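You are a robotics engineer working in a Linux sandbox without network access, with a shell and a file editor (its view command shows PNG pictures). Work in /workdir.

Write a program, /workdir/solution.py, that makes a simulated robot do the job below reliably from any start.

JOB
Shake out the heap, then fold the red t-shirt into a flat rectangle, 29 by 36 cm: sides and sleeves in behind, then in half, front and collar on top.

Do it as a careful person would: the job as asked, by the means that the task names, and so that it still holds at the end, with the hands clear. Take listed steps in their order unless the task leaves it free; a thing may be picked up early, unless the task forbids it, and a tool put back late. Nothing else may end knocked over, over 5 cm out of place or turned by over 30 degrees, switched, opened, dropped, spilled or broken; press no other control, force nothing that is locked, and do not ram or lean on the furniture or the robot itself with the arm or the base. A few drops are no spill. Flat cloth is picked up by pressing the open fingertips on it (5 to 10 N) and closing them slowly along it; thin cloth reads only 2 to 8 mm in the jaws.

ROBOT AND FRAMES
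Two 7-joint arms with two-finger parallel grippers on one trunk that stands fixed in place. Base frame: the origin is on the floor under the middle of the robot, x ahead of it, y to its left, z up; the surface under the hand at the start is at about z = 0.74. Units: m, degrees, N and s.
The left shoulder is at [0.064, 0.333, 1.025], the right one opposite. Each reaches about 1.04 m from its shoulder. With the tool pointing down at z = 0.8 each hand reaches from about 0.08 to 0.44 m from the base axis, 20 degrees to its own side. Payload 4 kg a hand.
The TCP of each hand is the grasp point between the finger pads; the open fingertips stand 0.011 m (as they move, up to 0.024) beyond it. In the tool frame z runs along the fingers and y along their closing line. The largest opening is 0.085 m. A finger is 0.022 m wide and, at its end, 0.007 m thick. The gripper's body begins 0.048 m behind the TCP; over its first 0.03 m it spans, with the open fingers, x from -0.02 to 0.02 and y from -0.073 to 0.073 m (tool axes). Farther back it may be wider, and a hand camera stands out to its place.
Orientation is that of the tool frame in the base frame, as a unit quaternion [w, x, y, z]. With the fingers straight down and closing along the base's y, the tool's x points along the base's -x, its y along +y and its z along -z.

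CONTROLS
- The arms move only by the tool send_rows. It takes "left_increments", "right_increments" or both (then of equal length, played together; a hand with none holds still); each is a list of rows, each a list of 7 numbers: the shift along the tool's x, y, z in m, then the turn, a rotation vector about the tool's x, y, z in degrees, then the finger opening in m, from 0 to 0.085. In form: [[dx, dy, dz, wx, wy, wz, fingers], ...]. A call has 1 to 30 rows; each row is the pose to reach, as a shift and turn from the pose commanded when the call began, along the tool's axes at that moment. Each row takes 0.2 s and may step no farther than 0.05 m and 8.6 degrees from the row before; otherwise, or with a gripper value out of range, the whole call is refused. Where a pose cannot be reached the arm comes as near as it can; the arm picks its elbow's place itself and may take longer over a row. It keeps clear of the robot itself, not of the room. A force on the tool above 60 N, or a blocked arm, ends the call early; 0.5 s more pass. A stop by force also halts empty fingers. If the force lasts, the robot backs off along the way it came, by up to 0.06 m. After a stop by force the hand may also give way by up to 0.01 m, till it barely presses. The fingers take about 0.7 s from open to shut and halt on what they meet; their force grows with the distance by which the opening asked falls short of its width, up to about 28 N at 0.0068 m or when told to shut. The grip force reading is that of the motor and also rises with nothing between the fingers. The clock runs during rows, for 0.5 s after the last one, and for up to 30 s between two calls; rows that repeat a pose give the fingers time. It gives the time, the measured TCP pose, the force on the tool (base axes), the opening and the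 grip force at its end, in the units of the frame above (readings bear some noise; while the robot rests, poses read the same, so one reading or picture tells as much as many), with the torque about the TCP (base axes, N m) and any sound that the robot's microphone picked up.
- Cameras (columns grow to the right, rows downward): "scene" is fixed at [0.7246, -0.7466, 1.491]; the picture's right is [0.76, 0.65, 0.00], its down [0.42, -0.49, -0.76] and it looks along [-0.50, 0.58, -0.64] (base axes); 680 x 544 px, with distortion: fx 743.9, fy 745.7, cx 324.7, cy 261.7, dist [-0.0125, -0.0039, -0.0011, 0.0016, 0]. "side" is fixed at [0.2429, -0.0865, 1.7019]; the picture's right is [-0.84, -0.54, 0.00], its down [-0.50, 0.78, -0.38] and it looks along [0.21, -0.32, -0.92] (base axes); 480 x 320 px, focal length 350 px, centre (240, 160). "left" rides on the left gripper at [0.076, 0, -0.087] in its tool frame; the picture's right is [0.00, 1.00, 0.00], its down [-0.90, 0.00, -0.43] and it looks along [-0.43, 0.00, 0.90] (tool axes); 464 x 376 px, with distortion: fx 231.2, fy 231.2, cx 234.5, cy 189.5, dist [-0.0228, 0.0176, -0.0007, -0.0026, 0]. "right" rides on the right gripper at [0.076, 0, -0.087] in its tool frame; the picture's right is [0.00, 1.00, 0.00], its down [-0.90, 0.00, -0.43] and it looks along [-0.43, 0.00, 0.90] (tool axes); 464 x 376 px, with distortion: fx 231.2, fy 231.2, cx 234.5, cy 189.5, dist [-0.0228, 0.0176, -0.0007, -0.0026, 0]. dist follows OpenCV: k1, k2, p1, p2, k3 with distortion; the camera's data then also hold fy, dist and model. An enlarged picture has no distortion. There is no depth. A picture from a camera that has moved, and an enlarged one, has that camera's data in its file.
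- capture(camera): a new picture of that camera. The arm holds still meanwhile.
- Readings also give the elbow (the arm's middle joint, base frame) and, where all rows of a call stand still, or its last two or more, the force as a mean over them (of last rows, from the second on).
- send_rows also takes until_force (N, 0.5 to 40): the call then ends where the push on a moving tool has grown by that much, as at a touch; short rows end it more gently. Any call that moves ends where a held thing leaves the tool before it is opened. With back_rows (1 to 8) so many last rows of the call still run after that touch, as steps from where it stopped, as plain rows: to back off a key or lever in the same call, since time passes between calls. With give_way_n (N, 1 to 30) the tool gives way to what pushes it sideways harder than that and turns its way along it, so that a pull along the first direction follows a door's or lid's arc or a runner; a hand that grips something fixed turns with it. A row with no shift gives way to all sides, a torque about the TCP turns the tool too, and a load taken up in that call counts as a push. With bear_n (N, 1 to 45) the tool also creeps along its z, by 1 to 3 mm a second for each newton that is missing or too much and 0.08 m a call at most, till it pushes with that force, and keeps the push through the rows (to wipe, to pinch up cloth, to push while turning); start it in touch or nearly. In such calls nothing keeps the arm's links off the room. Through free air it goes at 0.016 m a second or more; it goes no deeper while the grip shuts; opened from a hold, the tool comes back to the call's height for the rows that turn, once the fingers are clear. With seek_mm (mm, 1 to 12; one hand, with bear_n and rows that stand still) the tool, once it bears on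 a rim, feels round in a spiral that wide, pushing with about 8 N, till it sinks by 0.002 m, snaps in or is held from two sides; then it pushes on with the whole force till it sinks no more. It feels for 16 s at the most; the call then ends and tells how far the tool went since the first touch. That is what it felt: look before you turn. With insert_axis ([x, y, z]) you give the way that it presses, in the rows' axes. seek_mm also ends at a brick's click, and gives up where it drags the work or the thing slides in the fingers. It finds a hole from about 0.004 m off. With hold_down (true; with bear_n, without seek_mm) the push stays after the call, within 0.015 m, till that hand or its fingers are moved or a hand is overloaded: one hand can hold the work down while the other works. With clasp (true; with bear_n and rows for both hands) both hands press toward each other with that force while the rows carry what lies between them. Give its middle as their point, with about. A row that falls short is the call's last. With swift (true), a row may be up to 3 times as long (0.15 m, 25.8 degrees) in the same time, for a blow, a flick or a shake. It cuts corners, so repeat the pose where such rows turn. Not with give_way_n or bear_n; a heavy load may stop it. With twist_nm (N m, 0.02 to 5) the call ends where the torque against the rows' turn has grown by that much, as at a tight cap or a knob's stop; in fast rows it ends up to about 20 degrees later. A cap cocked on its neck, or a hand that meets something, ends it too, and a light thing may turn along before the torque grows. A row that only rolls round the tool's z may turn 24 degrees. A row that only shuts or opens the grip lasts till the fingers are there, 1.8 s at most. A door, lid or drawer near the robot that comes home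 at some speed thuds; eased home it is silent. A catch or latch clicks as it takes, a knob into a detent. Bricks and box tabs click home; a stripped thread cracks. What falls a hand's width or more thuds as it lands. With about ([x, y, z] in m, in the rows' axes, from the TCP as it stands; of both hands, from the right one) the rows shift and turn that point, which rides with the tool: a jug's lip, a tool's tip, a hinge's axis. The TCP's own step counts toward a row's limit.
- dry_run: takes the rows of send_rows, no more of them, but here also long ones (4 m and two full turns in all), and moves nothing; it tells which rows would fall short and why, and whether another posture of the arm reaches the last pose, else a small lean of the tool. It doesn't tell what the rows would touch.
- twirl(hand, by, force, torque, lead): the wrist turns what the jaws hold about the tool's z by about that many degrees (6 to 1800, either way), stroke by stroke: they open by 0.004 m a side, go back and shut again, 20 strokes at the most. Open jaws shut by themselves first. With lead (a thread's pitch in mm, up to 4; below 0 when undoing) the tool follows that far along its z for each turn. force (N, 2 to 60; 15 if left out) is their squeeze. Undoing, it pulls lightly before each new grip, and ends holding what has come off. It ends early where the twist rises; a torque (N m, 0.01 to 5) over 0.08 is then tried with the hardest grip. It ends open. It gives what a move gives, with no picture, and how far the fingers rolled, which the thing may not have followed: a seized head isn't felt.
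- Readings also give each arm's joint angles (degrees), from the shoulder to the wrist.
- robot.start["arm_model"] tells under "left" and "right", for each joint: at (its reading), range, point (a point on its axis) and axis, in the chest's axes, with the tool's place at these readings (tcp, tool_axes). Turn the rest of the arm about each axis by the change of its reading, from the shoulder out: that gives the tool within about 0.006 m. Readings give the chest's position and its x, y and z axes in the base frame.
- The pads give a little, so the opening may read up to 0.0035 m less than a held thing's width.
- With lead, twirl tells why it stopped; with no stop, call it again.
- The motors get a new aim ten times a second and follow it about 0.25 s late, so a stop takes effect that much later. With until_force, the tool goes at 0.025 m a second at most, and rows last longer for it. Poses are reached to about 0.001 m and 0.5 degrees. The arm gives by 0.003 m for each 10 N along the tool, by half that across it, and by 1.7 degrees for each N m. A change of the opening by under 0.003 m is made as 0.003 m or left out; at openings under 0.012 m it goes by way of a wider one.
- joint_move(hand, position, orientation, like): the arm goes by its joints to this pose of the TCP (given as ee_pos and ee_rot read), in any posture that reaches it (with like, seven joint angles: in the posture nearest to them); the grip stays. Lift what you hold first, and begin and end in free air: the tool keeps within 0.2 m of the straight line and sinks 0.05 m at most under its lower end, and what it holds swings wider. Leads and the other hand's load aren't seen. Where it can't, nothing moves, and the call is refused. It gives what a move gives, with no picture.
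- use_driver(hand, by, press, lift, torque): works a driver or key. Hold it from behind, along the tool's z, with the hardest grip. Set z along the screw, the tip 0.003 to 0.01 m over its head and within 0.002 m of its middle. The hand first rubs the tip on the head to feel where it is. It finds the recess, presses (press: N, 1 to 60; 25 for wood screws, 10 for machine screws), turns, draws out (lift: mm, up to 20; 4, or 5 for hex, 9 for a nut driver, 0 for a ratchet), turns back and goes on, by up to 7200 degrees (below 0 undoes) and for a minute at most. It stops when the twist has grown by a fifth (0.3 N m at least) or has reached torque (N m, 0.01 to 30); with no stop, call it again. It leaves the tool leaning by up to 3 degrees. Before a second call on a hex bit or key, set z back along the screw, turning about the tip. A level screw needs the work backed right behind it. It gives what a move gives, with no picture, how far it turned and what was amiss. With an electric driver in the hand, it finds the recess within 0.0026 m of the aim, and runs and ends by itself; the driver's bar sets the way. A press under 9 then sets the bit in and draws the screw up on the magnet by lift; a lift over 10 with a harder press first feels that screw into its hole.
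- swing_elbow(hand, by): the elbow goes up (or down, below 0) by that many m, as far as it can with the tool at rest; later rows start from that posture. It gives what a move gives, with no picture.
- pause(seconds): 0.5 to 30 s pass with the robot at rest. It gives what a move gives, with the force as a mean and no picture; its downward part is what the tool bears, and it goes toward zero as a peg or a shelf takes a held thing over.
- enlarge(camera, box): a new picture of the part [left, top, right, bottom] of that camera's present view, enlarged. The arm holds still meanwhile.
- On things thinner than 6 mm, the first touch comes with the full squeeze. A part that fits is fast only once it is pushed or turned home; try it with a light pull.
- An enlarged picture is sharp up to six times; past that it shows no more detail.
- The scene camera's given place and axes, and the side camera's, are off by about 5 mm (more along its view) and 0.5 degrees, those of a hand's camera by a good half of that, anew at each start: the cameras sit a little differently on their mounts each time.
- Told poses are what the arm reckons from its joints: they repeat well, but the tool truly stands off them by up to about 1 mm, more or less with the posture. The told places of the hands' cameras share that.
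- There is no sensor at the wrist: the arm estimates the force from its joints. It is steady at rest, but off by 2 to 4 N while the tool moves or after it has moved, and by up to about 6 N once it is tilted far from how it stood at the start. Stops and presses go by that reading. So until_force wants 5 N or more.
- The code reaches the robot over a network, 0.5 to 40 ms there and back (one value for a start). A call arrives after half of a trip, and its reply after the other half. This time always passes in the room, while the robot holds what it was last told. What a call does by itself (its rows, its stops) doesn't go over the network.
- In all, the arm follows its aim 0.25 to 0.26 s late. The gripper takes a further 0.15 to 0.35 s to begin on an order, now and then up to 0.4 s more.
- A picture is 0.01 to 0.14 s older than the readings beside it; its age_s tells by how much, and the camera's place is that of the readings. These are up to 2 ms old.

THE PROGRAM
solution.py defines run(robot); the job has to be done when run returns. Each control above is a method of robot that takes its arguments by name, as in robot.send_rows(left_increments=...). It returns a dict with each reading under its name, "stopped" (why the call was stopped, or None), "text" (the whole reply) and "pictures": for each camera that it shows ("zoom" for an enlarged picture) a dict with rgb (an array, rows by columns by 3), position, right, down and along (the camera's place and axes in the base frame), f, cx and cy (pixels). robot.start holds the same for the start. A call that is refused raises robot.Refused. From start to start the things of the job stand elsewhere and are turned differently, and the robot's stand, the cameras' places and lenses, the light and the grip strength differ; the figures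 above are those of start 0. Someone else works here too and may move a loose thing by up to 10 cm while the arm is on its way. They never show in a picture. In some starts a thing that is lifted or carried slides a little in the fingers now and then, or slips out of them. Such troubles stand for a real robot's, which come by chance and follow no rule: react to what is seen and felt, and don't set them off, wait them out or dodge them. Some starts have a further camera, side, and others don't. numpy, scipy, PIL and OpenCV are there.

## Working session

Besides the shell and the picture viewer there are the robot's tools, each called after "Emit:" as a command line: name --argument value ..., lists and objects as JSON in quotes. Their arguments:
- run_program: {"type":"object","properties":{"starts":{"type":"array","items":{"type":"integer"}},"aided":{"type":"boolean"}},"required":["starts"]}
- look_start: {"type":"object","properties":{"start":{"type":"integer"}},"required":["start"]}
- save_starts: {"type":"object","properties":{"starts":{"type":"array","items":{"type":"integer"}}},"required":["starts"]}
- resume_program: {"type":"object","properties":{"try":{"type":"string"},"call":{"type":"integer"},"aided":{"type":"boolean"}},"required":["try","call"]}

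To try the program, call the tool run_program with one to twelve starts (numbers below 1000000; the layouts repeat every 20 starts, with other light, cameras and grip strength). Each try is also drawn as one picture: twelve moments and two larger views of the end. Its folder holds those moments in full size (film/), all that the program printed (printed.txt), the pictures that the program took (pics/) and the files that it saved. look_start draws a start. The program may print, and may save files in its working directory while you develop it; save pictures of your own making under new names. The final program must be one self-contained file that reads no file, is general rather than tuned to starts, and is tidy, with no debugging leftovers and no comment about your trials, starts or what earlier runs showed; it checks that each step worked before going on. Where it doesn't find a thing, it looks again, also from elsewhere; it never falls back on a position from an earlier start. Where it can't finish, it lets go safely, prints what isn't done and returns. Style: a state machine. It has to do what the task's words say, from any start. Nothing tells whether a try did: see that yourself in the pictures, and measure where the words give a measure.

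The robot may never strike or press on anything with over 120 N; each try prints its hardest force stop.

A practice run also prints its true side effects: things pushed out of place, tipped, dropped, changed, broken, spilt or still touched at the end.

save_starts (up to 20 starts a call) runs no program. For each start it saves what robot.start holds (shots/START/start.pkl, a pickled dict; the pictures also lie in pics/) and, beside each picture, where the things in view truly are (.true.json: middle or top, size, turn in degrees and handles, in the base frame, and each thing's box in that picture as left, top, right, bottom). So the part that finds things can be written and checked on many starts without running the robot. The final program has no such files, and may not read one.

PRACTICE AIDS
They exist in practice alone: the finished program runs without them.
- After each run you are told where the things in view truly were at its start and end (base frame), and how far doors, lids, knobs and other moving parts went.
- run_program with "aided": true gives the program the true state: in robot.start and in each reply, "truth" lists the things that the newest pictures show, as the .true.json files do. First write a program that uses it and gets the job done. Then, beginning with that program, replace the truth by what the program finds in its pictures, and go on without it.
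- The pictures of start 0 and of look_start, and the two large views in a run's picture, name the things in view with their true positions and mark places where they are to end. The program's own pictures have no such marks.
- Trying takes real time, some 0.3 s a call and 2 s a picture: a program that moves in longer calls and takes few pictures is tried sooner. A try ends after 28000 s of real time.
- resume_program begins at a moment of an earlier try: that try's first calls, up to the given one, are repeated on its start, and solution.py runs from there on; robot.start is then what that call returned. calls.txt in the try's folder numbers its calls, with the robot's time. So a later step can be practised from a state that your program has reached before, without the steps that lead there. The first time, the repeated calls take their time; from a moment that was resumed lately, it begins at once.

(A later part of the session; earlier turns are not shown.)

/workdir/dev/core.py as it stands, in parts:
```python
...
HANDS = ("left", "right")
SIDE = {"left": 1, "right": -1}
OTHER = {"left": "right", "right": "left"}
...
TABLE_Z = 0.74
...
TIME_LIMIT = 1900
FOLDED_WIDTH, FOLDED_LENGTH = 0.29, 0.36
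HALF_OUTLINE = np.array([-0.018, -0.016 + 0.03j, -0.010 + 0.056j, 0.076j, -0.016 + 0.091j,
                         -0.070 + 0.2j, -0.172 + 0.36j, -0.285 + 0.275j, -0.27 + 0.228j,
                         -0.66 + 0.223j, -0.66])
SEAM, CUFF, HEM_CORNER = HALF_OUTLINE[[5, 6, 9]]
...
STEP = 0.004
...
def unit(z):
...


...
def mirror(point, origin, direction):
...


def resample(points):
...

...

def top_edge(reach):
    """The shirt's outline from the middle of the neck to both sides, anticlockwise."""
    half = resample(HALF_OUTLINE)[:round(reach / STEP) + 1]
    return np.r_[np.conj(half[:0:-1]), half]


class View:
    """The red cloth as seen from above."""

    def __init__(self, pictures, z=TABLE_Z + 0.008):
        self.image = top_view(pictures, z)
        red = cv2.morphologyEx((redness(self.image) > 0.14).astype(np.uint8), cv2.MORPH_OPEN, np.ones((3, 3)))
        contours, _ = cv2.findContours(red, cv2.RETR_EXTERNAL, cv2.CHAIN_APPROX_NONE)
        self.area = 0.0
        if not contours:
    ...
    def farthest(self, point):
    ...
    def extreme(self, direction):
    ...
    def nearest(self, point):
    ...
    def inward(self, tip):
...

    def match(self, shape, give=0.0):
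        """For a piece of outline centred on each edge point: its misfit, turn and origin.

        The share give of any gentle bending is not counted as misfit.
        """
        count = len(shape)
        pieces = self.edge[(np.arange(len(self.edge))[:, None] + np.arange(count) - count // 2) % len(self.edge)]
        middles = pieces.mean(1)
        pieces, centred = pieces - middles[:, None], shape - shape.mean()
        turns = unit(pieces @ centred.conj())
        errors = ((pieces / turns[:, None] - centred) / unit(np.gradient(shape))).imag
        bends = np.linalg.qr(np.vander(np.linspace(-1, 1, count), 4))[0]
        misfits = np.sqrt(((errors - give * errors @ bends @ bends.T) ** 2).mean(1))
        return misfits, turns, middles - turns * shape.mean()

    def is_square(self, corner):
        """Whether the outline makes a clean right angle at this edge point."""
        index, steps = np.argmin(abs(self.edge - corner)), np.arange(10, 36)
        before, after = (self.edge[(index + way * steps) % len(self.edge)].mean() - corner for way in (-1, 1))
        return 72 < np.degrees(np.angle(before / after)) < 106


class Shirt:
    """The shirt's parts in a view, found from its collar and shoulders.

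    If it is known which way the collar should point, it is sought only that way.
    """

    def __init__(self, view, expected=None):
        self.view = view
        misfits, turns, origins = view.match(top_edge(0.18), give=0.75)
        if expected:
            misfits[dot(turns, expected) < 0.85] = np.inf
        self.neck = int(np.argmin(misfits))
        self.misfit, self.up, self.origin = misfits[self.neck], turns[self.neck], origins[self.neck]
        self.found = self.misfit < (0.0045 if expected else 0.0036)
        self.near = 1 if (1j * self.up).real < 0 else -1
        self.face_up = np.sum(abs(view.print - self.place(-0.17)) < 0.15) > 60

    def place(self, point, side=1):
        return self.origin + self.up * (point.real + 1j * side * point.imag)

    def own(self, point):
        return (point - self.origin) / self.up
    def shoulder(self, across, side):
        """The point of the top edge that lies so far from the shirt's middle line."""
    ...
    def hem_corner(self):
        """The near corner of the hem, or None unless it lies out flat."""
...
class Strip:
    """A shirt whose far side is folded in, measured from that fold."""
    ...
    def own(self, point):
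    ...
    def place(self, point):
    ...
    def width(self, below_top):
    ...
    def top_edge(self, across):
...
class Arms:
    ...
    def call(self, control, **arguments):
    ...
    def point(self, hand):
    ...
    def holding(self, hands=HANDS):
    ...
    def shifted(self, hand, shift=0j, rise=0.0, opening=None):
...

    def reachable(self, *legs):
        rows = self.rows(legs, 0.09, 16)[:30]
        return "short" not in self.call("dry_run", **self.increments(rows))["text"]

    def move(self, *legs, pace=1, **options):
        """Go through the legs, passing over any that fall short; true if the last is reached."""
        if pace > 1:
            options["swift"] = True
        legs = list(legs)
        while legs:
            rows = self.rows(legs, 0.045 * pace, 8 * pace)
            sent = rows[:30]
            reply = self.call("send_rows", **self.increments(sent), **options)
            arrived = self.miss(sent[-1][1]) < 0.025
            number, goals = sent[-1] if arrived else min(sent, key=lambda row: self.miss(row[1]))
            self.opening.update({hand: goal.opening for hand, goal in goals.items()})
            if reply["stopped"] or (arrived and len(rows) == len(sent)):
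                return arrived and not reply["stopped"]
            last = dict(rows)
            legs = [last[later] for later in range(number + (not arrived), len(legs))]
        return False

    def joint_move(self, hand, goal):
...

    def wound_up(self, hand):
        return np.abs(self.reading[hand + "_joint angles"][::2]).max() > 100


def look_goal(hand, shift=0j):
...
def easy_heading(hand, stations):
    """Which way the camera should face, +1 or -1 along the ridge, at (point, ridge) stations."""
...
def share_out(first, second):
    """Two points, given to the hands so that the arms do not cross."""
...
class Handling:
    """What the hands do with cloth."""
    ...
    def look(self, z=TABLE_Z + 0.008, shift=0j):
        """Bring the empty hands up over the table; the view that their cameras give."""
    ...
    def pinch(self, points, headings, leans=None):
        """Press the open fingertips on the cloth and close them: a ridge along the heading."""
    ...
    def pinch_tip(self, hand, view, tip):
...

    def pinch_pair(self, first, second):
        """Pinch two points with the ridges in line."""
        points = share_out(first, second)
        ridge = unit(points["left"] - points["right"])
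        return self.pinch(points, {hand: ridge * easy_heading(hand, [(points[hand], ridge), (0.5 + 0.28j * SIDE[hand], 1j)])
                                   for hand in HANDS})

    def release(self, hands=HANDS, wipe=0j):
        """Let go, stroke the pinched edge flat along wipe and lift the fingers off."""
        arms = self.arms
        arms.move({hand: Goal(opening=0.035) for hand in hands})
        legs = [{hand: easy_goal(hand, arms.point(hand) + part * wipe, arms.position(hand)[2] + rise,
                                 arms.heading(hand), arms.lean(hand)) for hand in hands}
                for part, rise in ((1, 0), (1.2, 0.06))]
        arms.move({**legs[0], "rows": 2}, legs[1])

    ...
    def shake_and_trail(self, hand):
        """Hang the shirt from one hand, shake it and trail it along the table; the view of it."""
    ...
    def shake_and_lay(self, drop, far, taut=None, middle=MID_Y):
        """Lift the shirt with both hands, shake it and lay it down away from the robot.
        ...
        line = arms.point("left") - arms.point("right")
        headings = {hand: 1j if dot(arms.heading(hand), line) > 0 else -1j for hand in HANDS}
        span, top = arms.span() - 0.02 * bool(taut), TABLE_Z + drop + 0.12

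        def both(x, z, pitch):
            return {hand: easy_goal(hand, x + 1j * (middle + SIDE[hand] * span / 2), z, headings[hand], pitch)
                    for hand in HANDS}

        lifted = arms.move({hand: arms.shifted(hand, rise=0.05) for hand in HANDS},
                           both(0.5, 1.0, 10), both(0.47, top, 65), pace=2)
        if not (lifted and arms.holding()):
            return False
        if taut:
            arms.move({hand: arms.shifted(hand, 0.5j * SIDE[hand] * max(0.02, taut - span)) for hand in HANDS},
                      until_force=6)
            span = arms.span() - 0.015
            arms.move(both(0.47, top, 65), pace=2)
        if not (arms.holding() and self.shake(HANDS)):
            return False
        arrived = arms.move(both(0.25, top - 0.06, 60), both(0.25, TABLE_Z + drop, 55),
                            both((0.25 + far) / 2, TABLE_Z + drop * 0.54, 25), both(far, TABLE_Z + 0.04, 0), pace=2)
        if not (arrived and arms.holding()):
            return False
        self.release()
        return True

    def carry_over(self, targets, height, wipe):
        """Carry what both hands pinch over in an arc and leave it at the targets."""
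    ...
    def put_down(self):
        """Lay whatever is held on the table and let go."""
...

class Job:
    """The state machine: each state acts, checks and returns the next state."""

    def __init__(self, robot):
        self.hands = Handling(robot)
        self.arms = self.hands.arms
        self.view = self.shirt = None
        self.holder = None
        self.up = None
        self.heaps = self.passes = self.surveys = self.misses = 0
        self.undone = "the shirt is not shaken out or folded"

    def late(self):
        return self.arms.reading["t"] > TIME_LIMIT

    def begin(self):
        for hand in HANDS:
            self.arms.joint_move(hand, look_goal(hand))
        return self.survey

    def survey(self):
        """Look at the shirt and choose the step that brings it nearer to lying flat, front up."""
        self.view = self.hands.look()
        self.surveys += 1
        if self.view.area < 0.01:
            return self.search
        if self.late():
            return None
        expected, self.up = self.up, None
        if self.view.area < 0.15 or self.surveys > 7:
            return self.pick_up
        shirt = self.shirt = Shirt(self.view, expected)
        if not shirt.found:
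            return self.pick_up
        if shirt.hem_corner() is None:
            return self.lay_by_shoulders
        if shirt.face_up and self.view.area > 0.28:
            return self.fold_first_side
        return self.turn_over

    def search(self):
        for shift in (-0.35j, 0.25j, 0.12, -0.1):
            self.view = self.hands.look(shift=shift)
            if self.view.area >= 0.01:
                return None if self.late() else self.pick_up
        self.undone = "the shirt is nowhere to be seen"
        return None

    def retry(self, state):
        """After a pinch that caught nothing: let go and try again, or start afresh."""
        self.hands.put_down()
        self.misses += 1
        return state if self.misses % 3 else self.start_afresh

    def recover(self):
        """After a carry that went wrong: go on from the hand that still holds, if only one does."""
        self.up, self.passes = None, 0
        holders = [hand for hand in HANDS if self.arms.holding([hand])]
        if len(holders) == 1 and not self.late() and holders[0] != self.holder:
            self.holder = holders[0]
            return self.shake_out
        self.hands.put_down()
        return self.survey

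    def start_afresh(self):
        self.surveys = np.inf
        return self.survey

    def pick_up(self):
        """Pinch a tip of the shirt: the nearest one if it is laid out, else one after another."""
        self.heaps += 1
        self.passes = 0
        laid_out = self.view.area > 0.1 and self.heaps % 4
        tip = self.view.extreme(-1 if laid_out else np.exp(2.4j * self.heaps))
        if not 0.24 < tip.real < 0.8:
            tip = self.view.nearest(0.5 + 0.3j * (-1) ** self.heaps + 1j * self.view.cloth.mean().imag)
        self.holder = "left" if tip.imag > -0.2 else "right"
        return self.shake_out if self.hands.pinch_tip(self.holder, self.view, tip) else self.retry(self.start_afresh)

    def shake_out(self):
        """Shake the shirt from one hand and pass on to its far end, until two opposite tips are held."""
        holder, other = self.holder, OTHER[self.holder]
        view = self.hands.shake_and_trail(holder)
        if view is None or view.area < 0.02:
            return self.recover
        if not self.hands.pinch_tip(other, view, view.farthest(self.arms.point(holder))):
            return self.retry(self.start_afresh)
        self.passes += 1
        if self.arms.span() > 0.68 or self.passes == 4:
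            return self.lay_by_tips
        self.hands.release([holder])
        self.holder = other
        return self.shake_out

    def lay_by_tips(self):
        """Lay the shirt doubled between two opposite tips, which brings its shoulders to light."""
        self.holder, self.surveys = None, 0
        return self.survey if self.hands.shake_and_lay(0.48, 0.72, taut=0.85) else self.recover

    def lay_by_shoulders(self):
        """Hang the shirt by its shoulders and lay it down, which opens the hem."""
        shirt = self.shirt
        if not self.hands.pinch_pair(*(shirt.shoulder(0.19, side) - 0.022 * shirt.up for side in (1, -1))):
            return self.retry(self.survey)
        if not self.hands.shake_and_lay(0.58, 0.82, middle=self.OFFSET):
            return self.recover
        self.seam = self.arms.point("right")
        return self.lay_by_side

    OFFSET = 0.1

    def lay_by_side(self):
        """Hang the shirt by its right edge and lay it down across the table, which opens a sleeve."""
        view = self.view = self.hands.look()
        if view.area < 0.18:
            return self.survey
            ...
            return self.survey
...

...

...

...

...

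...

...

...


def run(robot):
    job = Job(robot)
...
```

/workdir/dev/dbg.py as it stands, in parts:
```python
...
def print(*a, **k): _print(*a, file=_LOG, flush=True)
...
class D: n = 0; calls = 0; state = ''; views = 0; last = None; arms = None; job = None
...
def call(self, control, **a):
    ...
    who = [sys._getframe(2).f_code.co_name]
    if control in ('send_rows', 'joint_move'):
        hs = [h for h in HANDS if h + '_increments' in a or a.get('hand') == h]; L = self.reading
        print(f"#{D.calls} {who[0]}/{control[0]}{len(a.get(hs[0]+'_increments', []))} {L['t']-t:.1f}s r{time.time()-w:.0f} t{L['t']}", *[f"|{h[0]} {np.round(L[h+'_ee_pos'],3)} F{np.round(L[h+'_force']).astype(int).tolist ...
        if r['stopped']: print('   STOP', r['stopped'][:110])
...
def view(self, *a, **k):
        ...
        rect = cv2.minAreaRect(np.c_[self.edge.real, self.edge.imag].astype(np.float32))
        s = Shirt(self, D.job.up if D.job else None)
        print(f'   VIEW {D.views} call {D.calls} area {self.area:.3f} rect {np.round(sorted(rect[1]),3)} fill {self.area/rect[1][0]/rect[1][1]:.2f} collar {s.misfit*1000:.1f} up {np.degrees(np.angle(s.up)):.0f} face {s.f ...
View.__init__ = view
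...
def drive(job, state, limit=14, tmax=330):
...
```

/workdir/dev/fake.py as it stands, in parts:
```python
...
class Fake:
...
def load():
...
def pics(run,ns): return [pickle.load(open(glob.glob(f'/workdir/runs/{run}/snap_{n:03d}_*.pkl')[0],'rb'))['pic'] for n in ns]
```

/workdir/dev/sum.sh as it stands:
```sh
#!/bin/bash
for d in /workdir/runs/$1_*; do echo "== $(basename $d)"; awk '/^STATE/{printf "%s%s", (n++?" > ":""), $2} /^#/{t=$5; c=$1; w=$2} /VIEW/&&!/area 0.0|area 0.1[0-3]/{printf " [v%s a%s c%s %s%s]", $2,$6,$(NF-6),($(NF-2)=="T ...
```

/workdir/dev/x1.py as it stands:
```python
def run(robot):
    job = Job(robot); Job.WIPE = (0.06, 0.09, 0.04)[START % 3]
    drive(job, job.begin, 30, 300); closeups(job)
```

```bash
cd /workdir && cp dev/core.py dev/core_010.py && python3 - <<'EOF'
s=open('dev/core.py').read()
def rep(a,b,n=1):
    global s
    assert s.count(a)>=1,(a,s.count(a))
    s=s.replace(a,b) if n==0 else s.replace(a,b,n)
def between(a,b,new):
    global s
    i=s.index(a); j=s.index(b,i); s=s[:i]+new+s[j:]

between('def top_edge(reach):','class View:','')
between('    def match(self, shape','    def is_square','''    def shows_print(self, chest):
        return np.sum(abs(self.print - chest) < 0.15) > 60

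    def match(self, before, after):
        """For each edge point taken as the middle of the neck: the misfit, turn and origin.

        The shirt's outline is compared for the lengths before and after that point, and gentle
        bending counts for little.
        """
        steps = np.arange(-round(before / STEP), round(after / STEP) + 1)
        shape = resample(HALF_OUTLINE)[abs(steps)]
        shape = shape.real + 1j * np.sign(steps) * shape.imag
        pieces = self.edge[(np.arange(len(self.edge))[:, None] + steps) % len(self.edge)]
        middles = pieces.mean(1)
        pieces, centred = pieces - middles[:, None], shape - shape.mean()
        turns = unit(pieces @ centred.conj())
        errors = ((pieces / turns[:, None] - centred) / unit(np.gradient(shape))).imag
        bends = np.linalg.qr(np.vander(np.linspace(-1, 1, len(steps)), 4))[0]
        misfits = np.sqrt(((errors - 0.75 * errors @ bends @ bends.T) ** 2).mean(1))
        return misfits, turns, middles - turns * shape.mean()

''')
between('class Shirt:','    def place(self, point, side=1)','''class Shirt:
    """The shirt's parts in a view, found from its collar with both shoulders or with one sleeve."""

    def __init__(self, view):
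        self.view = view
        both, turns, origins = view.match(0.18, 0.18)
        misfits = np.min([both / 0.0036, view.match(0.1, 0.46)[0] / 0.0058, view.match(0.46, 0.1)[0] / 0.0058], 0)
        self.neck = int(np.argmin(misfits))
        self.misfit, self.up, self.origin = misfits[self.neck], turns[self.neck], origins[self.neck]
        self.found = self.misfit < 1
        self.near = 1 if (1j * self.up).real < 0 else -1
        self.face_up = view.shows_print(self.place(-0.17))

''')
between('    def reachable(self','    def move(self','')
rep('''    def wound_up(self, hand):''','''    def settle_elbow(self, hand):
        """Raise an elbow that has swung out sideways, which would wind the arm up."""
        if abs(self.reading[hand + "_joint angles"][2]) > 35:
            try:
                self.call("swing_elbow", hand=hand, by=0.3)
            except self.robot.Refused:
                pass

    def wound_up(self, hand):''')
between('    def pinch_pair(self','    def release(','''    def pinch_pair(self, points):
        """Pinch a point with each hand, the ridges in line."""
        ridge = unit(points["left"] - points["right"])
        return self.pinch(points, {hand: ridge * easy_heading(hand, [(points[hand], ridge), (0.5 + 0.28j * SIDE[hand], 1j)])
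                                   for hand in HANDS})

''')
between('        lifted = arms.move({hand: arms.shifted(hand, rise=0.05)','        if taut:','''        arms.move({hand: arms.shifted(hand, rise=0.05) for hand in HANDS}, both(0.5, 1.0, 10), pace=2)
        if not arms.holding():
            return False
        for hand in HANDS:
            arms.settle_elbow(hand)
        if not (arms.move(both(0.47, top, 60), pace=2) and arms.holding()):
            return False
''')
rep('arms.move(both(0.47, top, 65), pace=2)','arms.move(both(0.47, top, 60), pace=2)')
between('        arrived = arms.move(both(0.25, top - 0.06','        if not (arrived and arms.holding()):','''        back = far - drop - 0.005
        arrived = arms.move({**both(back, TABLE_Z + drop + 0.05, 55), "rows": 6}, both(back, TABLE_Z + drop + 0.04, 55),
                            {**both(back + 0.05, TABLE_Z + drop - 0.03, 50), "rows": 2},
                            both((back + far) / 2, TABLE_Z + drop * 0.54, 25), both(far, TABLE_Z + 0.04, 0), pace=2)
''')
between('class Job:','def run(robot)','''class Job:
    """The state machine: each state acts, checks and returns the next state."""

    def __init__(self, robot):
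        self.hands = Handling(robot)
        self.arms = self.hands.arms
        self.view = self.shirt = self.holder = self.seam = self.up = None
        self.heaps = self.passes = self.surveys = self.misses = 0
        self.undone = "the shirt is not shaken out or folded"

    def late(self):
        return self.arms.reading["t"] > TIME_LIMIT

    def begin(self):
        for hand in HANDS:
            self.arms.joint_move(hand, look_goal(hand))
        return self.survey

    def survey(self):
        """Look at the shirt and choose the step that brings it nearer to lying flat, front up."""
        self.view = self.hands.look()
        self.surveys += 1
        if self.view.area < 0.01:
            return self.search
        if self.late():
            return None
        if self.view.area < 0.15 or self.surveys > 7:
            return self.pick_up
        shirt = self.shirt = Shirt(self.view)
        if not shirt.found:
            return self.pick_up
        if shirt.hem_corner() is None:
            return self.lay_by_shoulders
        if shirt.face_up and self.view.area > 0.28:
            return self.fold_first_side
        return self.turn_over

    def search(self):
        for shift in (-0.35j, 0.25j, 0.12, -0.1):
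            self.view = self.hands.look(shift=shift)
            if self.view.area >= 0.01:
                return None if self.late() else self.pick_up
        self.undone = "the shirt is nowhere to be seen"
        return None

    def retry(self, state):
        """After a pinch that caught nothing: let go and try again, or start afresh."""
        self.hands.put_down()
        self.misses += 1
        return state if self.misses % 3 else self.start_afresh

    def recover(self):
        """After a carry that went wrong: go on from the hand that still holds, if only one does."""
        self.passes = 0
        holders = [hand for hand in HANDS if self.arms.holding([hand])]
        if len(holders) == 1 and not self.late() and holders[0] != self.holder:
            self.holder = holders[0]
            return self.shake_out
        self.hands.put_down()
        return self.survey

    def start_afresh(self):
        self.surveys = np.inf
        return self.survey

    def pick_up(self):
        """Pinch a tip of the shirt: a near one if it is laid out, else one after another."""
        self.heaps += 1
        self.passes = 0
        laid_out = self.view.area > 0.1 and self.heaps % 5
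        tip = self.view.extreme(-1 + 0.6j * (-1) ** self.heaps if laid_out else np.exp(2.4j * self.heaps))
        if not 0.24 < tip.real < 0.8:
            tip = self.view.nearest(0.5 + 0.3j * (-1) ** self.heaps + 1j * self.view.cloth.mean().imag)
        self.holder = "left" if tip.imag > -0.2 else "right"
        return self.shake_out if self.hands.pinch_tip(self.holder, self.view, tip) else self.retry(self.start_afresh)

    def shake_out(self):
        """Shake the shirt from one hand and pass on to its far end, until two opposite tips are held."""
        holder, other = self.holder, OTHER[self.holder]
        view = self.hands.shake_and_trail(holder)
        if view is None or view.area < 0.02:
            return self.recover
        held = self.arms.point(holder)
        tip = view.farthest(held)
        self.passes += 1
        opposite = abs(tip - held) > (0.705 if self.passes == 1 else 0.665) or self.passes == 5
        if not opposite and self.passes in (2, 3):
            tip = view.extreme(unit(tip - held) * np.exp(0.9j * SIDE[holder]))
        if not self.hands.pinch_tip(other, view, tip):
            return self.retry(self.start_afresh)
        if opposite:
            return self.lay_by_tips
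        self.hands.release([holder])
        self.holder = other
        return self.shake_out

    def lay_by_tips(self):
        """Lay the shirt doubled between two opposite tips, which brings its shoulders to light."""
        self.holder, self.surveys = None, 0
        return self.survey if self.hands.shake_and_lay(0.48, 0.75, taut=0.85) else self.recover

    def lay_by_shoulders(self):
        """Hang the shirt by its shoulders and lay it down, which opens the hem."""
        shirt = self.shirt
        if not self.hands.pinch_pair(share_out(*(shirt.shoulder(0.19, side) - 0.022 * shirt.up for side in (1, -1)))):
            return self.retry(self.survey)
        if not self.hands.shake_and_lay(0.6, 0.85, middle=0.1):
            return self.recover
        self.seam = self.arms.point("right")
        return self.lay_by_side

    def lay_by_side(self):
        """Hang the shirt by its right edge and lay it across the table, front up, which opens a sleeve."""
        view = self.view = self.hands.look()
        if view.area < 0.18:
            return self.survey
        corner, seam = view.extreme(-1 - 1j), view.nearest(self.seam + 0.02)
        if not (view.is_square(corner) and 0.48 < abs(seam - corner) < 0.68):
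            return self.start_afresh
        return self.hold_and_lay(seam, corner, "left" if view.shows_print(view.cloth.mean() + 0.13) else "right")

    def turn_over(self):
        shirt = self.shirt
        return self.hold_and_lay(shirt.shoulder(SEAM.imag, shirt.near), shirt.hem_corner(),
                                 "left" if shirt.up.imag > 0 else "right")

    def hold_and_lay(self, seam, corner, seam_hand):
        if not self.hands.pinch_pair({seam_hand: seam + 0.022 * unit(corner - seam),
                                      OTHER[seam_hand]: corner + 0.025 * self.view.inward(corner)}):
            return self.retry(self.survey)
        return self.survey if self.hands.shake_and_lay(0.58, 0.84, taut=0.68) else self.recover

    def fold_first_side(self):
        """Turn the shirt face down by its fold line, so that this side falls in behind."""
        shirt, side = self.shirt, self.shirt.near
        top = shirt.shoulder(FOLDED_WIDTH / 2 - 0.005, side)
        hem = self.view.nearest(shirt.hem_corner() - 1j * side * shirt.up * (HEM_CORNER.imag - FOLDED_WIDTH / 2))
        along = unit(hem - top)
        self.up = 1j * np.sign(shirt.up.imag)
        if not self.hands.pinch_pair(share_out(top + 0.022 * along, hem - 0.018 * along)):
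            return self.retry(self.survey)
        return self.fold_second_side if self.hands.shake_and_lay(0.5, 0.745, taut=0.68) else self.recover

    def fold_second_side(self):
        """Fold the near side and its sleeve over onto the back."""
        view = self.view = self.hands.look()
        if view.area < 0.23:
            return self.survey
        strip = Strip(view, self.up)
        corner, cuff = view.extreme(strip.across - strip.up), view.extreme(strip.across + 0.3 * strip.up)
        if not (strip.waviness < 0.008 and 0.62 < strip.length < 0.71 and view.is_square(corner)
                and abs(strip.own(corner).imag - 0.37) < 0.04 and strip.own(cuff).imag > 0.45):
            return self.survey
        points = share_out(cuff + 0.025 * view.inward(cuff), corner + 0.025 * view.inward(corner))
        line = strip.place(1j * FOLDED_WIDTH)
        targets = {hand: mirror(point, line, strip.up) + 0.025 * strip.across for hand, point in points.items()}
        headings = {hand: strip.up * easy_heading(hand, [(points[hand], strip.up), (targets[hand], strip.up)])
                    for hand in HANDS}
        if not self.hands.pinch(points, headings):
            return self.retry(self.fold_second_side)
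        return self.fold_in_half if self.hands.carry_over(targets, 0.016, -0.04 * strip.across) else self.recover

    def fold_in_half(self):
        """Carry the shoulders over onto the hem, which brings front and collar on top."""
        view = self.view = self.hands.look(TABLE_Z + 0.012)
        if view.area < 0.15:
            return self.start_afresh
        strip = Strip(view, self.up)
        widths = np.array([strip.width(part * strip.length) for part in np.linspace(0.15, 0.95, 9)])
        if abs(widths - FOLDED_WIDTH).max() > 0.03 or not 0.62 < strip.length < 0.71:
            return self.start_afresh
        far, near = (strip.place(strip.top_edge(widths[0] / 2 + side * self.GRIP) - 0.022) for side in (-1, 1))
        far_hand = "left" if strip.up.imag > 0 else "right"
        points = {far_hand: far, OTHER[far_hand]: near}
        line = strip.place(strip.top - (FOLDED_LENGTH - 0.005) + 0j)
        targets = {hand: mirror(point, line, strip.across) + self.SHORT * strip.up for hand, point in points.items()}
        heading = unit(far - near)
        if not self.hands.pinch(points, dict.fromkeys(HANDS, heading), {far_hand: 0j, OTHER[far_hand]: 18 * heading}):
            return self.retry(self.fold_in_half)
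        return self.inspect if self.hands.carry_over(targets, 0.025, -self.WIPE * strip.up) else self.recover

    GRIP, SHORT, WIPE = 0.12, 0.03, 0.06

    def inspect(self):
        self.view = self.hands.look(TABLE_Z + 0.02)
        return None


''')
open('dev/core.py','w').write(s)
d=open('dev/dbg.py').read()
d=d.replace("Shirt(self, D.job.up if D.job else None)","Shirt(self)").replace("collar {s.misfit*1000:.1f}","collar {s.misfit:.2f}")
d=d.replace("if control in ('send_rows', 'joint_move'):","if control in ('send_rows', 'joint_move', 'swing_elbow'):").replace("{control[0]}{len","{control[:2]}{len")
open('dev/dbg.py','w').write(d)
EOF
cat dev/core.py dev/dbg.py dev/x1.py > solution.py
cat > dev/t5.py <<'EOF'
import sys; sys.path.insert(0,'/workdir/dev')
from fake import *
m=load()
r=Fake(pics('010_start7',[1,2,3,4,5,6,7,8,11,12,13,14,15,16,15,16]))
j=m.Job(r); m.drive(j,j.begin,12,400)
EOF
mkdir -p /tmp/w && cd /tmp/w && python3 /workdir/dev/t5.py | grep -v '^#' | cut -c1-170
```

```text
STATE begin
STATE survey
   VIEW 1 call 5 area 0.041 rect [0.23  0.234] fill 0.75 collar 2.01 up -58 face False hem False
STATE pick_up
STATE shake_out
   VIEW 2 call 11 area 0.075 rect [0.213 0.479] fill 0.74 collar 1.08 up 25 face False hem False
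STATE shake_out
   VIEW 3 call 19 area 0.105 rect [0.218 0.761] fill 0.63 collar 0.95 up -16 face False hem False
STATE lay_by_tips
STATE survey
   VIEW 4 call 32 area 0.216 rect [0.454 0.79 ] fill 0.60 collar 0.34 up -141 face False hem False
STATE lay_by_shoulders
STATE lay_by_side
   VIEW 5 call 43 area 0.275 rect [0.55  0.624] fill 0.80 collar 0.91 up -20 face True hem False
STATE survey
   VIEW 6 call 56 area 0.297 rect [0.55  0.689] fill 0.78 collar 0.36 up -88 face True hem True
STATE fold_first_side
STATE fold_second_side
   VIEW 7 call 69 area 0.258 rect [0.484 0.679] fill 0.78 collar 0.80 up -90 face False hem True
   STRIP wav 1.4 len 0.679 widths [0.408 0.471 0.468 0.412 0.373 0.372 0.372 0.369 0.37 ]
```

Emit:
run_program --starts '[12,13,14,16,17,18]' --aided true

```text
start 12: the program ran to its end; ended at 302 s after 116 calls; force stops 0; side effects: none; picture: runs/012_start12/film.png
truly, at the start (base frame, m): red work t-shirt middle [0.445, -0.15, 0.782], its own corners (two of the hem, then the upper outer ends) [[0.333, -0.159, 0.743], [0.462, -0.127, 0.741], [0.352, -0.274, 0.741], [0.373, -0.088, 0.741]], the middle of its top edge [0.57, -0.181, 0.743], 13% lying open
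truly, at the end (base frame, m): red work t-shirt middle [0.632, 0.101, 0.746], its own corners (two of the hem, then the upper outer ends) [[0.285, -0.113, 0.742], [0.292, 0.293, 0.746], [0.735, 0.34, 0.741], [0.779, -0.211, 0.741]], the middle of its top edge [0.825, 0.112, 0.754], 80% lying open

start 13: the program ran to its end; ended at 306 s after 118 calls; force stops 0; side effects: none; picture: runs/012_start13/film.png
truly, at the start (base frame, m): red work t-shirt middle [0.445, -0.15, 0.782], its own corners (two of the hem, then the upper outer ends) [[0.333, -0.159, 0.743], [0.462, -0.127, 0.741], [0.352, -0.274, 0.741], [0.373, -0.088, 0.741]], the middle of its top edge [0.57, -0.181, 0.743], 13% lying open
truly, at the end (base frame, m): red work t-shirt middle [0.628, -0.069, 0.745], its own corners (two of the hem, then the upper outer ends) [[0.561, 0.046, 0.751], [0.793, 0.33, 0.747], [0.321, 0.082, 0.742], [0.785, -0.439, 0.77]], the middle of its top edge [0.458, -0.274, 0.742], 65% lying open

start 14: the program ran to its end; ended at 304 s after 114 calls; force stops 0; side effects: none; picture: runs/012_start14/film.png
truly, at the start (base frame, m): red work t-shirt middle [0.445, -0.15, 0.782], its own corners (two of the hem, then the upper outer ends) [[0.333, -0.159, 0.743], [0.462, -0.127, 0.741], [0.352, -0.274, 0.741], [0.373, -0.088, 0.741]], the middle of its top edge [0.57, -0.181, 0.743], 13% lying open
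truly, at the end (base frame, m): red work t-shirt middle [0.616, 0.139, 0.755], its own corners (two of the hem, then the upper outer ends) [[0.545, 0.245, 0.749], [0.682, 0.263, 0.745], [0.66, 0.144, 0.745], [0.474, 0.167, 0.754]], the middle of its top edge [0.629, 0.273, 0.742], 27% lying open

start 16: the program ran to its end; ended at 312 s after 115 calls; force stops 0; side effects: none; picture: runs/012_start16/film.png
truly, at the start (base frame, m): red work t-shirt middle [0.465, -0.19, 0.782], its own corners (two of the hem, then the upper outer ends) [[0.577, -0.181, 0.743], [0.448, -0.213, 0.741], [0.558, -0.066, 0.741], [0.537, -0.252, 0.741]], the middle of its top edge [0.34, -0.159, 0.743], 13% lying open
truly, at the end (base frame, m): red work t-shirt middle [0.636, 0.11, 0.747], its own corners (two of the hem, then the upper outer ends) [[0.305, -0.123, 0.742], [0.346, 0.339, 0.742], [0.764, 0.401, 0.741], [0.762, -0.198, 0.749]], the middle of its top edge [0.81, 0.105, 0.746], 79% lying open

start 17: the program ran to its end; ended at 313 s after 116 calls; force stops 0; side effects: work shirt is still touched; picture: runs/012_start17/film.png
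truly, at the start (base frame, m): red work t-shirt middle [0.465, -0.189, 0.782], its own corners (two of the hem, then the upper outer ends) [[0.577, -0.18, 0.743], [0.448, -0.212, 0.741], [0.558, -0.066, 0.741], [0.537, -0.252, 0.741]], the middle of its top edge [0.34, -0.158, 0.743], 13% lying open
truly, at the end (base frame, m): red work t-shirt middle [0.505, 0.068, 0.756], its own corners (two of the hem, then the upper outer ends) [[0.46, 0.45, 0.742], [0.421, 0.106, 0.772], [0.428, -0.212, 0.743], [0.47, 0.045, 0.746]], the middle of its top edge [0.544, -0.172, 0.759], 33% lying open

start 18: the program ran to its end; ended at 316 s after 115 calls; force stops 0; side effects: none; picture: runs/012_start18/film.png
truly, at the start (base frame, m): red work t-shirt middle [0.465, -0.19, 0.782], its own corners (two of the hem, then the upper outer ends) [[0.577, -0.181, 0.743], [0.448, -0.213, 0.741], [0.558, -0.066, 0.741], [0.537, -0.252, 0.741]], the middle of its top edge [0.34, -0.159, 0.743], 13% lying open
truly, at the end (base frame, m): red work t-shirt middle [0.635, 0.106, 0.747], its own corners (two of the hem, then the upper outer ends) [[0.307, -0.116, 0.751], [0.347, 0.294, 0.742], [0.731, 0.371, 0.742], [0.766, -0.204, 0.743]], the middle of its top edge [0.814, 0.11, 0.746], 77% lying open
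```

```bash
cd /workdir && bash dev/sum.sh 012 && grep STRIP runs/012*/log.txt | cut -c6-; python3 dev/tops.py 012 220 'survey|side|half'
```

```text
== 012_start12
begin > sv > pick_up > rope > rope [v3 a0.142 c1.04 F] > tips > sv [v4 a0.209 c0.66 ] > shoulders > side [v5 a0.272 c1.19 ] > start_afresh > sv [v6 a0.272 c1.19 ] > pick_up > rope > tips > sv [v8 a0.201 c0.87 ] > shoulders > side [v9 a0.265 c1.12 ] > start_afresh > sv [v10 a0.265 c1.13 ] > pick_up > rope > tips > sv [v12 a0.210 c0.74 F] > shoulders t301.5
== 012_start13
begin > sv > pick_up > rope > rope > tips > sv [v4 a0.216 c0.24 ] > shoulders > side [v5 a0.283 c1.18 F] > start_afresh > sv [v6 a0.283 c1.15 F] > pick_up > rope > tips > sv [v8 a0.211 c0.71 ] > shoulders > side [v9 a0.279 c1.03 F] > start_afresh > sv [v10 a0.280 c1.03 F] > pick_up > rope > rope > tips > sv [v13 a0.224 c0.40 F] t306.0
== 012_start14
begin > sv > pick_up > rope > rope > tips > sv > pick_up > rope > tips > sv [v6 a0.186 c0.47 F] > shoulders > side [v7 a0.258 c1.05 ] > sv [v8 a0.285 c0.76 FH] > fold_first_side > fold_second_side [v9 a0.256 c0.64 H] > fold_in_half [v10 a0.186 c1.17 ] !FORCE(#102 pinch/se12) > fold_in_half [v11 a0.186 c1.17 ] !short(#108 pinch/se12) !short(#108 pinch/se12) !short(#111 carry_over/se23) t304.0
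== 012_start16
begin > sv > pick_up > rope !SLIP(#8 shake_and_trail/se10 (left) > recover > sv > pick_up > rope > rope > tips > sv [v5 a0.220 c1.12 F] > pick_up > rope > rope > tips > sv [v8 a0.203 c0.37 F] > shoulders > side [v9 a0.260 c1.10 ] > start_afresh > sv [v10 a0.260 c1.10 ] > pick_up > rope > tips > sv [v12 a0.207 c0.28 F] > shoulders t311.7
== 012_start17
begin > sv > pick_up > start_afresh > sv > pick_up > rope > rope > rope > tips > sv [v6 a0.178 c0.83 F] > shoulders > side [v7 a0.232 c1.28 ] !short(#62 pinch/se12) > sv [v8 a0.309 c0.40 FH] > fold_first_side > fold_second_side [v9 a0.255 c0.41 H] > fold_in_half [v10 a0.185 c1.10 ] !SLIP(#100 carry_over/se23 (left) > recover > rope > rope t313.1
== 012_start18
begin > sv > pick_up > rope !SLIP(#8 shake_and_trail/se10 (left) > recover > sv > pick_up > rope > rope > tips > sv [v5 a0.185 c1.17 ] > pick_up > rope > rope > tips > sv [v8 a0.195 c0.29 F] > shoulders > side [v9 a0.278 c1.22 ] > start_afresh > sv [v10 a0.278 c1.23 ] > pick_up > rope > tips > sv [v12 a0.212 c0.40 F] > shoulders t316.1
012_start14/log.txt:   STRIP wav 1.3 len 0.676 widths [0.421 0.482 0.451 0.372 0.378 0.382 0.383 0.385 0.384]
012_start14/log.txt:   STRIP wav 1.5 len 0.671 widths [0.291 0.288 0.283 0.281 0.289 0.293 0.292 0.289 0.282]
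012_start14/log.txt:   STRIP wav 1.4 len 0.671 widths [0.291 0.288 0.282 0.282 0.291 0.293 0.292 0.29  0.283]
012_start17/log.txt:   STRIP wav 1.7 len 0.685 widths [0.399 0.469 0.438 0.369 0.37  0.377 0.383 0.386 0.387]
012_start17/log.txt:   STRIP wav 2.0 len 0.681 widths [0.283 0.281 0.281 0.284 0.281 0.281 0.282 0.279 0.28 ]
```

View /workdir/view/a.jpg

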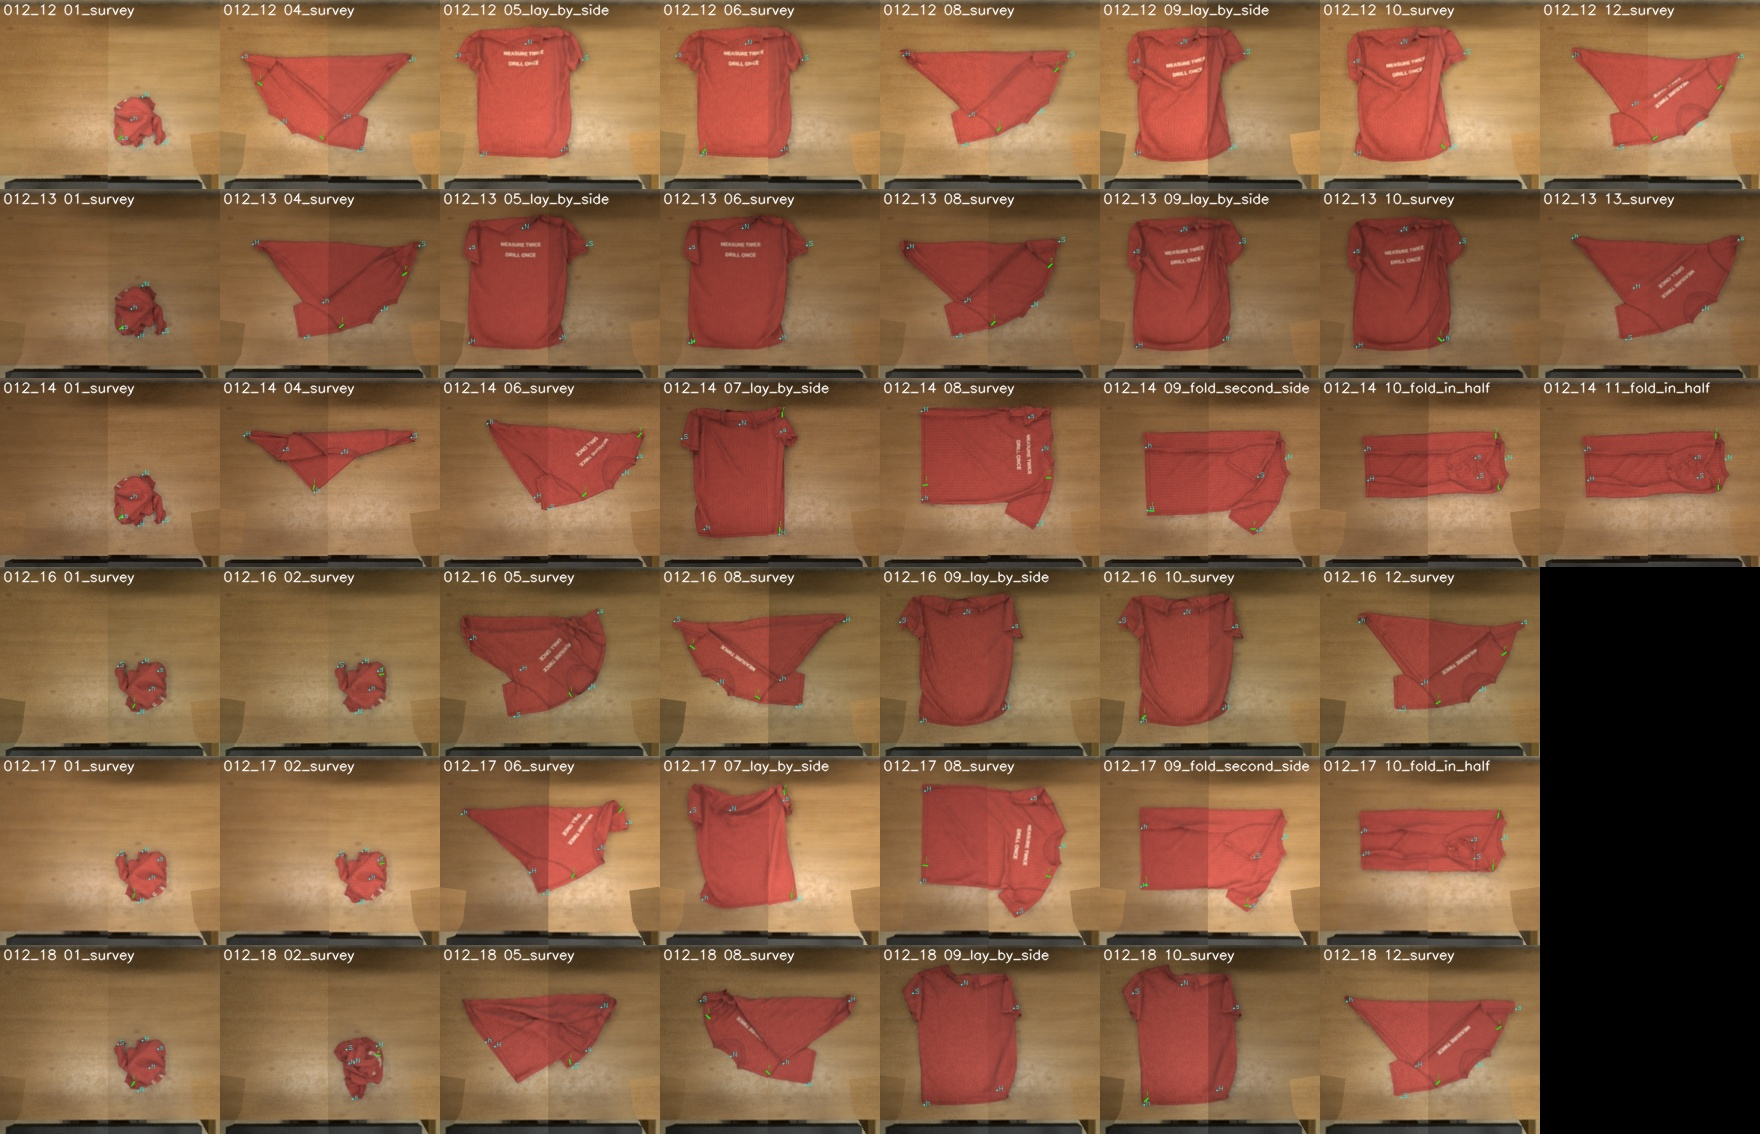

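```bash
cd /workdir && awk '/STATE fold_in_half/{p=1} p' runs/012_start14/log.txt | cut -c1-330; echo; awk '/STATE fold_in_half/{p=1} p' runs/012_start17/log.txt | head -14 | cut -c1-330; grep -A2 '^#62' runs/012_start17/log.txt | cut -c1-330; grep -h 'settle' runs/012*/log.txt | cut -c1-200
```

```text
STATE fold_in_half
#99 look/se8 3.7s r6 t272.2 |l [0.362 0.14  1.38 ] F[-2,-4,0] o85.3 q[22,-2,-24,51,18,105,-30] |r [ 0.36  -0.179  1.379] F[0,0,-1] o85.0 q[-9,-7,-37,55,7,103,-18]
   TRUTH [[0.545, 0.258, 0.76], [0.683, 0.272, 0.747], [0.555, -0.25, 0.748], [0.647, -0.239, 0.763]] neck [0.642, -0.379, 0.742] open 0.54 top 0.783
   VIEW 10 call 101 area 0.186 rect [0.295 0.67 ] fill 0.94 collar 1.17 up 168 face False hem False
   STRIP wav 1.5 len 0.671 widths [0.291 0.288 0.283 0.281 0.289 0.293 0.292 0.289 0.282]
#102 pinch/se12 3.7s r4 t275.9 |l [ 0.488 -0.31   0.835] F[-2,-2,-3] o45.4 q[59,66,-24,48,58,61,-95] |r [ 0.725 -0.323  0.84 ] F[0,0,-2] o44.6 q[-6,62,-21,45,19,76,-6]
   STOP stopped in row 10 (left hand): the arm was blocked (arm near the other arm); the commanded pose is now the mea
#103 release/se1 1.9s r1 t277.8 |l [ 0.489 -0.31   0.837] F[-2,-2,0] o35.3 q[59,65,-24,48,58,61,-95] |r [ 0.725 -0.322  0.843] F[-1,0,-1] o34.9 q[-6,61,-21,45,19,76,-6]
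#104 release/se6 1.7s r1 t279.5 |l [ 0.489 -0.31   0.897] F[-3,0,0] o35.3 q[59,61,-24,46,55,65,-91] |r [ 0.724 -0.322  0.902] F[1,0,0] o34.9 q[-10,42,-20,81,23,37,-15]
STATE fold_in_half
#105 look/se9 4.1s r3 t283.6 |l [0.36  0.14  1.379] F[-4,-1,-1] o85.0 q[21,-2,-25,52,18,105,-30] |r [ 0.359 -0.18   1.379] F[0,1,0] o85.3 q[1,-7,-29,55,8,102,-19]
   TRUTH [[0.545, 0.258, 0.76], [0.683, 0.272, 0.747], [0.555, -0.25, 0.748], [0.647, -0.239, 0.763]] neck [0.642, -0.379, 0.742] open 0.54 top 0.783
   VIEW 11 call 107 area 0.186 rect [0.295 0.67 ] fill 0.94 collar 1.17 up 168 face False hem False
   STRIP wav 1.4 len 0.671 widths [0.291 0.288 0.282 0.282 0.291 0.293 0.292 0.29  0.283]
#108 pinch/se12 3.9s r6 t287.5 |l [ 0.491 -0.324  0.834] F[-2,-1,1] o44.6 q[66,68,-10,44,52,61,-95] |r [ 0.729 -0.327  0.84 ] F[-1,2,0] o45.4 q[-4,61,-14,44,13,75,-3]
   TEXT left hand out of reach, approached as far as the arm can: row 9 (row 9: the arm would meet the other arm; short by 0.024 m and 0.0 degrees)
   TEXT right hand out of reach, approached as far as the arm can: row 9 (row 9: the arm would meet the other arm; short by 0.025 m and 0.0 degrees)
#109 pinch/se1 0.8s r4 t288.3 |l [ 0.498 -0.346  0.768] F[-4,-3,12] o45.4 q[68,78,-9,33,51,61,-94] |r [ 0.753 -0.333  0.778] F[1,1,2] o45.4 q[-4,69,-14,38,13,73,-2]
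#110 pinch/se4 6.1s r71 t294.4 |l [ 0.501 -0.345  0.769] F[-4,-2,6] o2.5 q[68,77,-8,34,52,60,-94] |r [ 0.752 -0.332  0.77 ] F[0,3,7] o6.5 q[-4,69,-14,40,13,71,-2]
#111 carry_over/se23 2.0s r20 t296.4 |l [ 0.499 -0.334  0.797] F[-1,-4,0] o2.5 q[67,73,-8,39,51,60,-94] |r [ 0.75  -0.323  0.802] F[-1,1,-1] o4.7 q[-3,68,-13,37,13,76,-2]
   TEXT left hand out of reach, approached as far as the arm can: row 1 (row 1: the arm would meet the other arm; short by 0.005 m and 0.0 degrees)
#112 carry_over/se21 5.0s r49 t301.4 |l [0.484 0.232 0.792] F[-2,-2,-2] o2.5 q[12,36,-15,135,128,28,-150] |r [0.723 0.243 0.796] F[-1,0,0] o4.7 q[36,74,-13,34,12,39,-40]
#113 release/se1 1.3s r14 t302.7 |l [0.484 0.233 0.793] F[-2,-3,-2] o35.3 q[12,36,-14,135,127,28,-150] |r [0.724 0.242 0.793] F[0,0,-3] o34.9 q[36,74,-13,34,12,39,-40]
#114 release/se4 1.3s r11 t304.0 |l [0.481 0.279 0.853] F[-2,-2,-2] o35.3 q[10,23,-5,136,123,13,-137] |r [0.722 0.289 0.852] F[1,-1,0] o34.9 q[41,72,-10,30,13,38,-45]

STATE fold_in_half
#95 look/se8 3.2s r8 t257.6 |l [0.362 0.141 1.38 ] F[-1,-1,-2] o85.2 q[26,-2,-20,51,18,106,-30] |r [ 0.359 -0.181  1.381] F[0,0,2] o84.8 q[-5,-7,-33,54,7,103,-18]
   TRUTH [[0.561, 0.281, 0.75], [0.666, 0.289, 0.751], [0.545, -0.236, 0.749], [0.628, -0.224, 0.753]] neck [0.633, -0.362, 0.742] open 0.54 top 0.778
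   VIEW 10 call 97 area 0.185 rect [0.29  0.681] fill 0.94 collar 1.10 up -1 face False hem False
   STRIP wav 2.0 len 0.681 widths [0.283 0.281 0.281 0.284 0.281 0.281 0.282 0.279 0.28 ]
#98 pinch/se12 3.8s r9 t261.4 |l [ 0.496 -0.319  0.77 ] F[2,-1,-2] o45.2 q[60,74,-18,36,46,62,-76] |r [ 0.744 -0.346  0.771] F[-1,0,2] o44.9 q[-6,68,-16,42,16,71,-11]
#99 pinch/se4 6.0s r57 t267.4 |l [ 0.501 -0.32   0.77 ] F[-1,0,9] o6.4 q[60,75,-18,34,46,63,-76] |r [ 0.745 -0.345  0.768] F[0,1,7] o3.6 q[-6,69,-16,42,16,71,-11]
#100 carry_over/se23 1.4s r13 t268.8 |l [ 0.501 -0.271  0.866] F[1,-1,-2] o0.0 q[56,60,-18,49,44,63,-75] |r [ 0.745 -0.295  0.875] F[-1,0,0] o3.2 q[-5,52,-18,60,18,58,-20]
   STOP stopped in row 4 (left hand): the held thing left the tool; the commanded pose is now the measured one
STATE recover
STATE shake_out
#101 shake_and_trail/se18 4.8s r40 t273.6 |l [0.25 0.68 1.2 ] F[-1,-1,-1] o85.2 q[16,-12,63,86,16,80,-14] |r [0.448 0.16  1.64 ] F[0,-1,1] o3.2 q[29,14,-43,37,31,44,-12]
#102 shake/se6 2.8s r20 t276.4 |r [0.449 0.16  1.64 ] F[0,0,1] o3.2 q[37,12,-26,38,19,42,-8]
#103 shake_and_trail/se16 3.9s r35 t280.3 |l [0.33  0.13  1.302] F[-1,-2,-2] o85.2 q[39,-12,-8,76,12,89,-26] |r [ 0.473 -0.602  0.801] F[1,-1,1] o3.2 q[-21,43,21,96,-21,45,18]
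#62 pinch/se12 4.1s r3 t171.0 |l [ 0.369 -0.102  0.848] F[0,0,-1] o45.2 q[28,51,-49,84,41,64,-89] |r [ 0.844 -0.097  0.829] F[0,-2,1] o45.2 q[19,67,4,37,1,52,-15]
   TEXT left hand out of reach, approached as far as the arm can: row 9 (row 9: the arm would meet the other arm; short by 0.033 m and 0.0 degrees)
#63 pinch/se1 1.4s r9 t172.4 |l [ 0.372 -0.129  0.771] F[-1,0,-1] o45.2 q[33,60,-45,81,45,58,-92] |r [ 0.841 -0.094  0.769] F[1,0,3] o45.2 q[20,71,4,40,1,45,-16]
```

```bash
cd /workdir && python3 - <<'EOF'
import cv2,glob,numpy as np
d='runs/012_start14/'
ims=[cv2.imread(d+f) for f in ('top_10_fold_in_half.jpg',)]
ims=[cv2.resize(i[120:330,180:590],None,fx=2,fy=2) for i in ims]+[cv2.resize(cv2.imread('runs/012_start17/top_10_fold_in_half.jpg')[120:330,180:590],None,fx=2,fy=2)]
fs=sorted(glob.glob(d+'film/*')); print([f.split('/')[-1] for f in fs])
row2=[cv2.resize(cv2.imread(f),(820,656)) for f in fs[-2:]]
cv2.imwrite('view/a.jpg',np.vstack([np.hstack(ims),np.hstack(row2)]))
EOF
```

```text
['00_0s.png', '01_24s.png', '02_43s.png', '03_62s.png', '04_83s.png', '05_108s.png', '06_132s.png', '07_158s.png', '08_192s.png', '09_227s.png', '10_272s.png', '11_304s.png']
```

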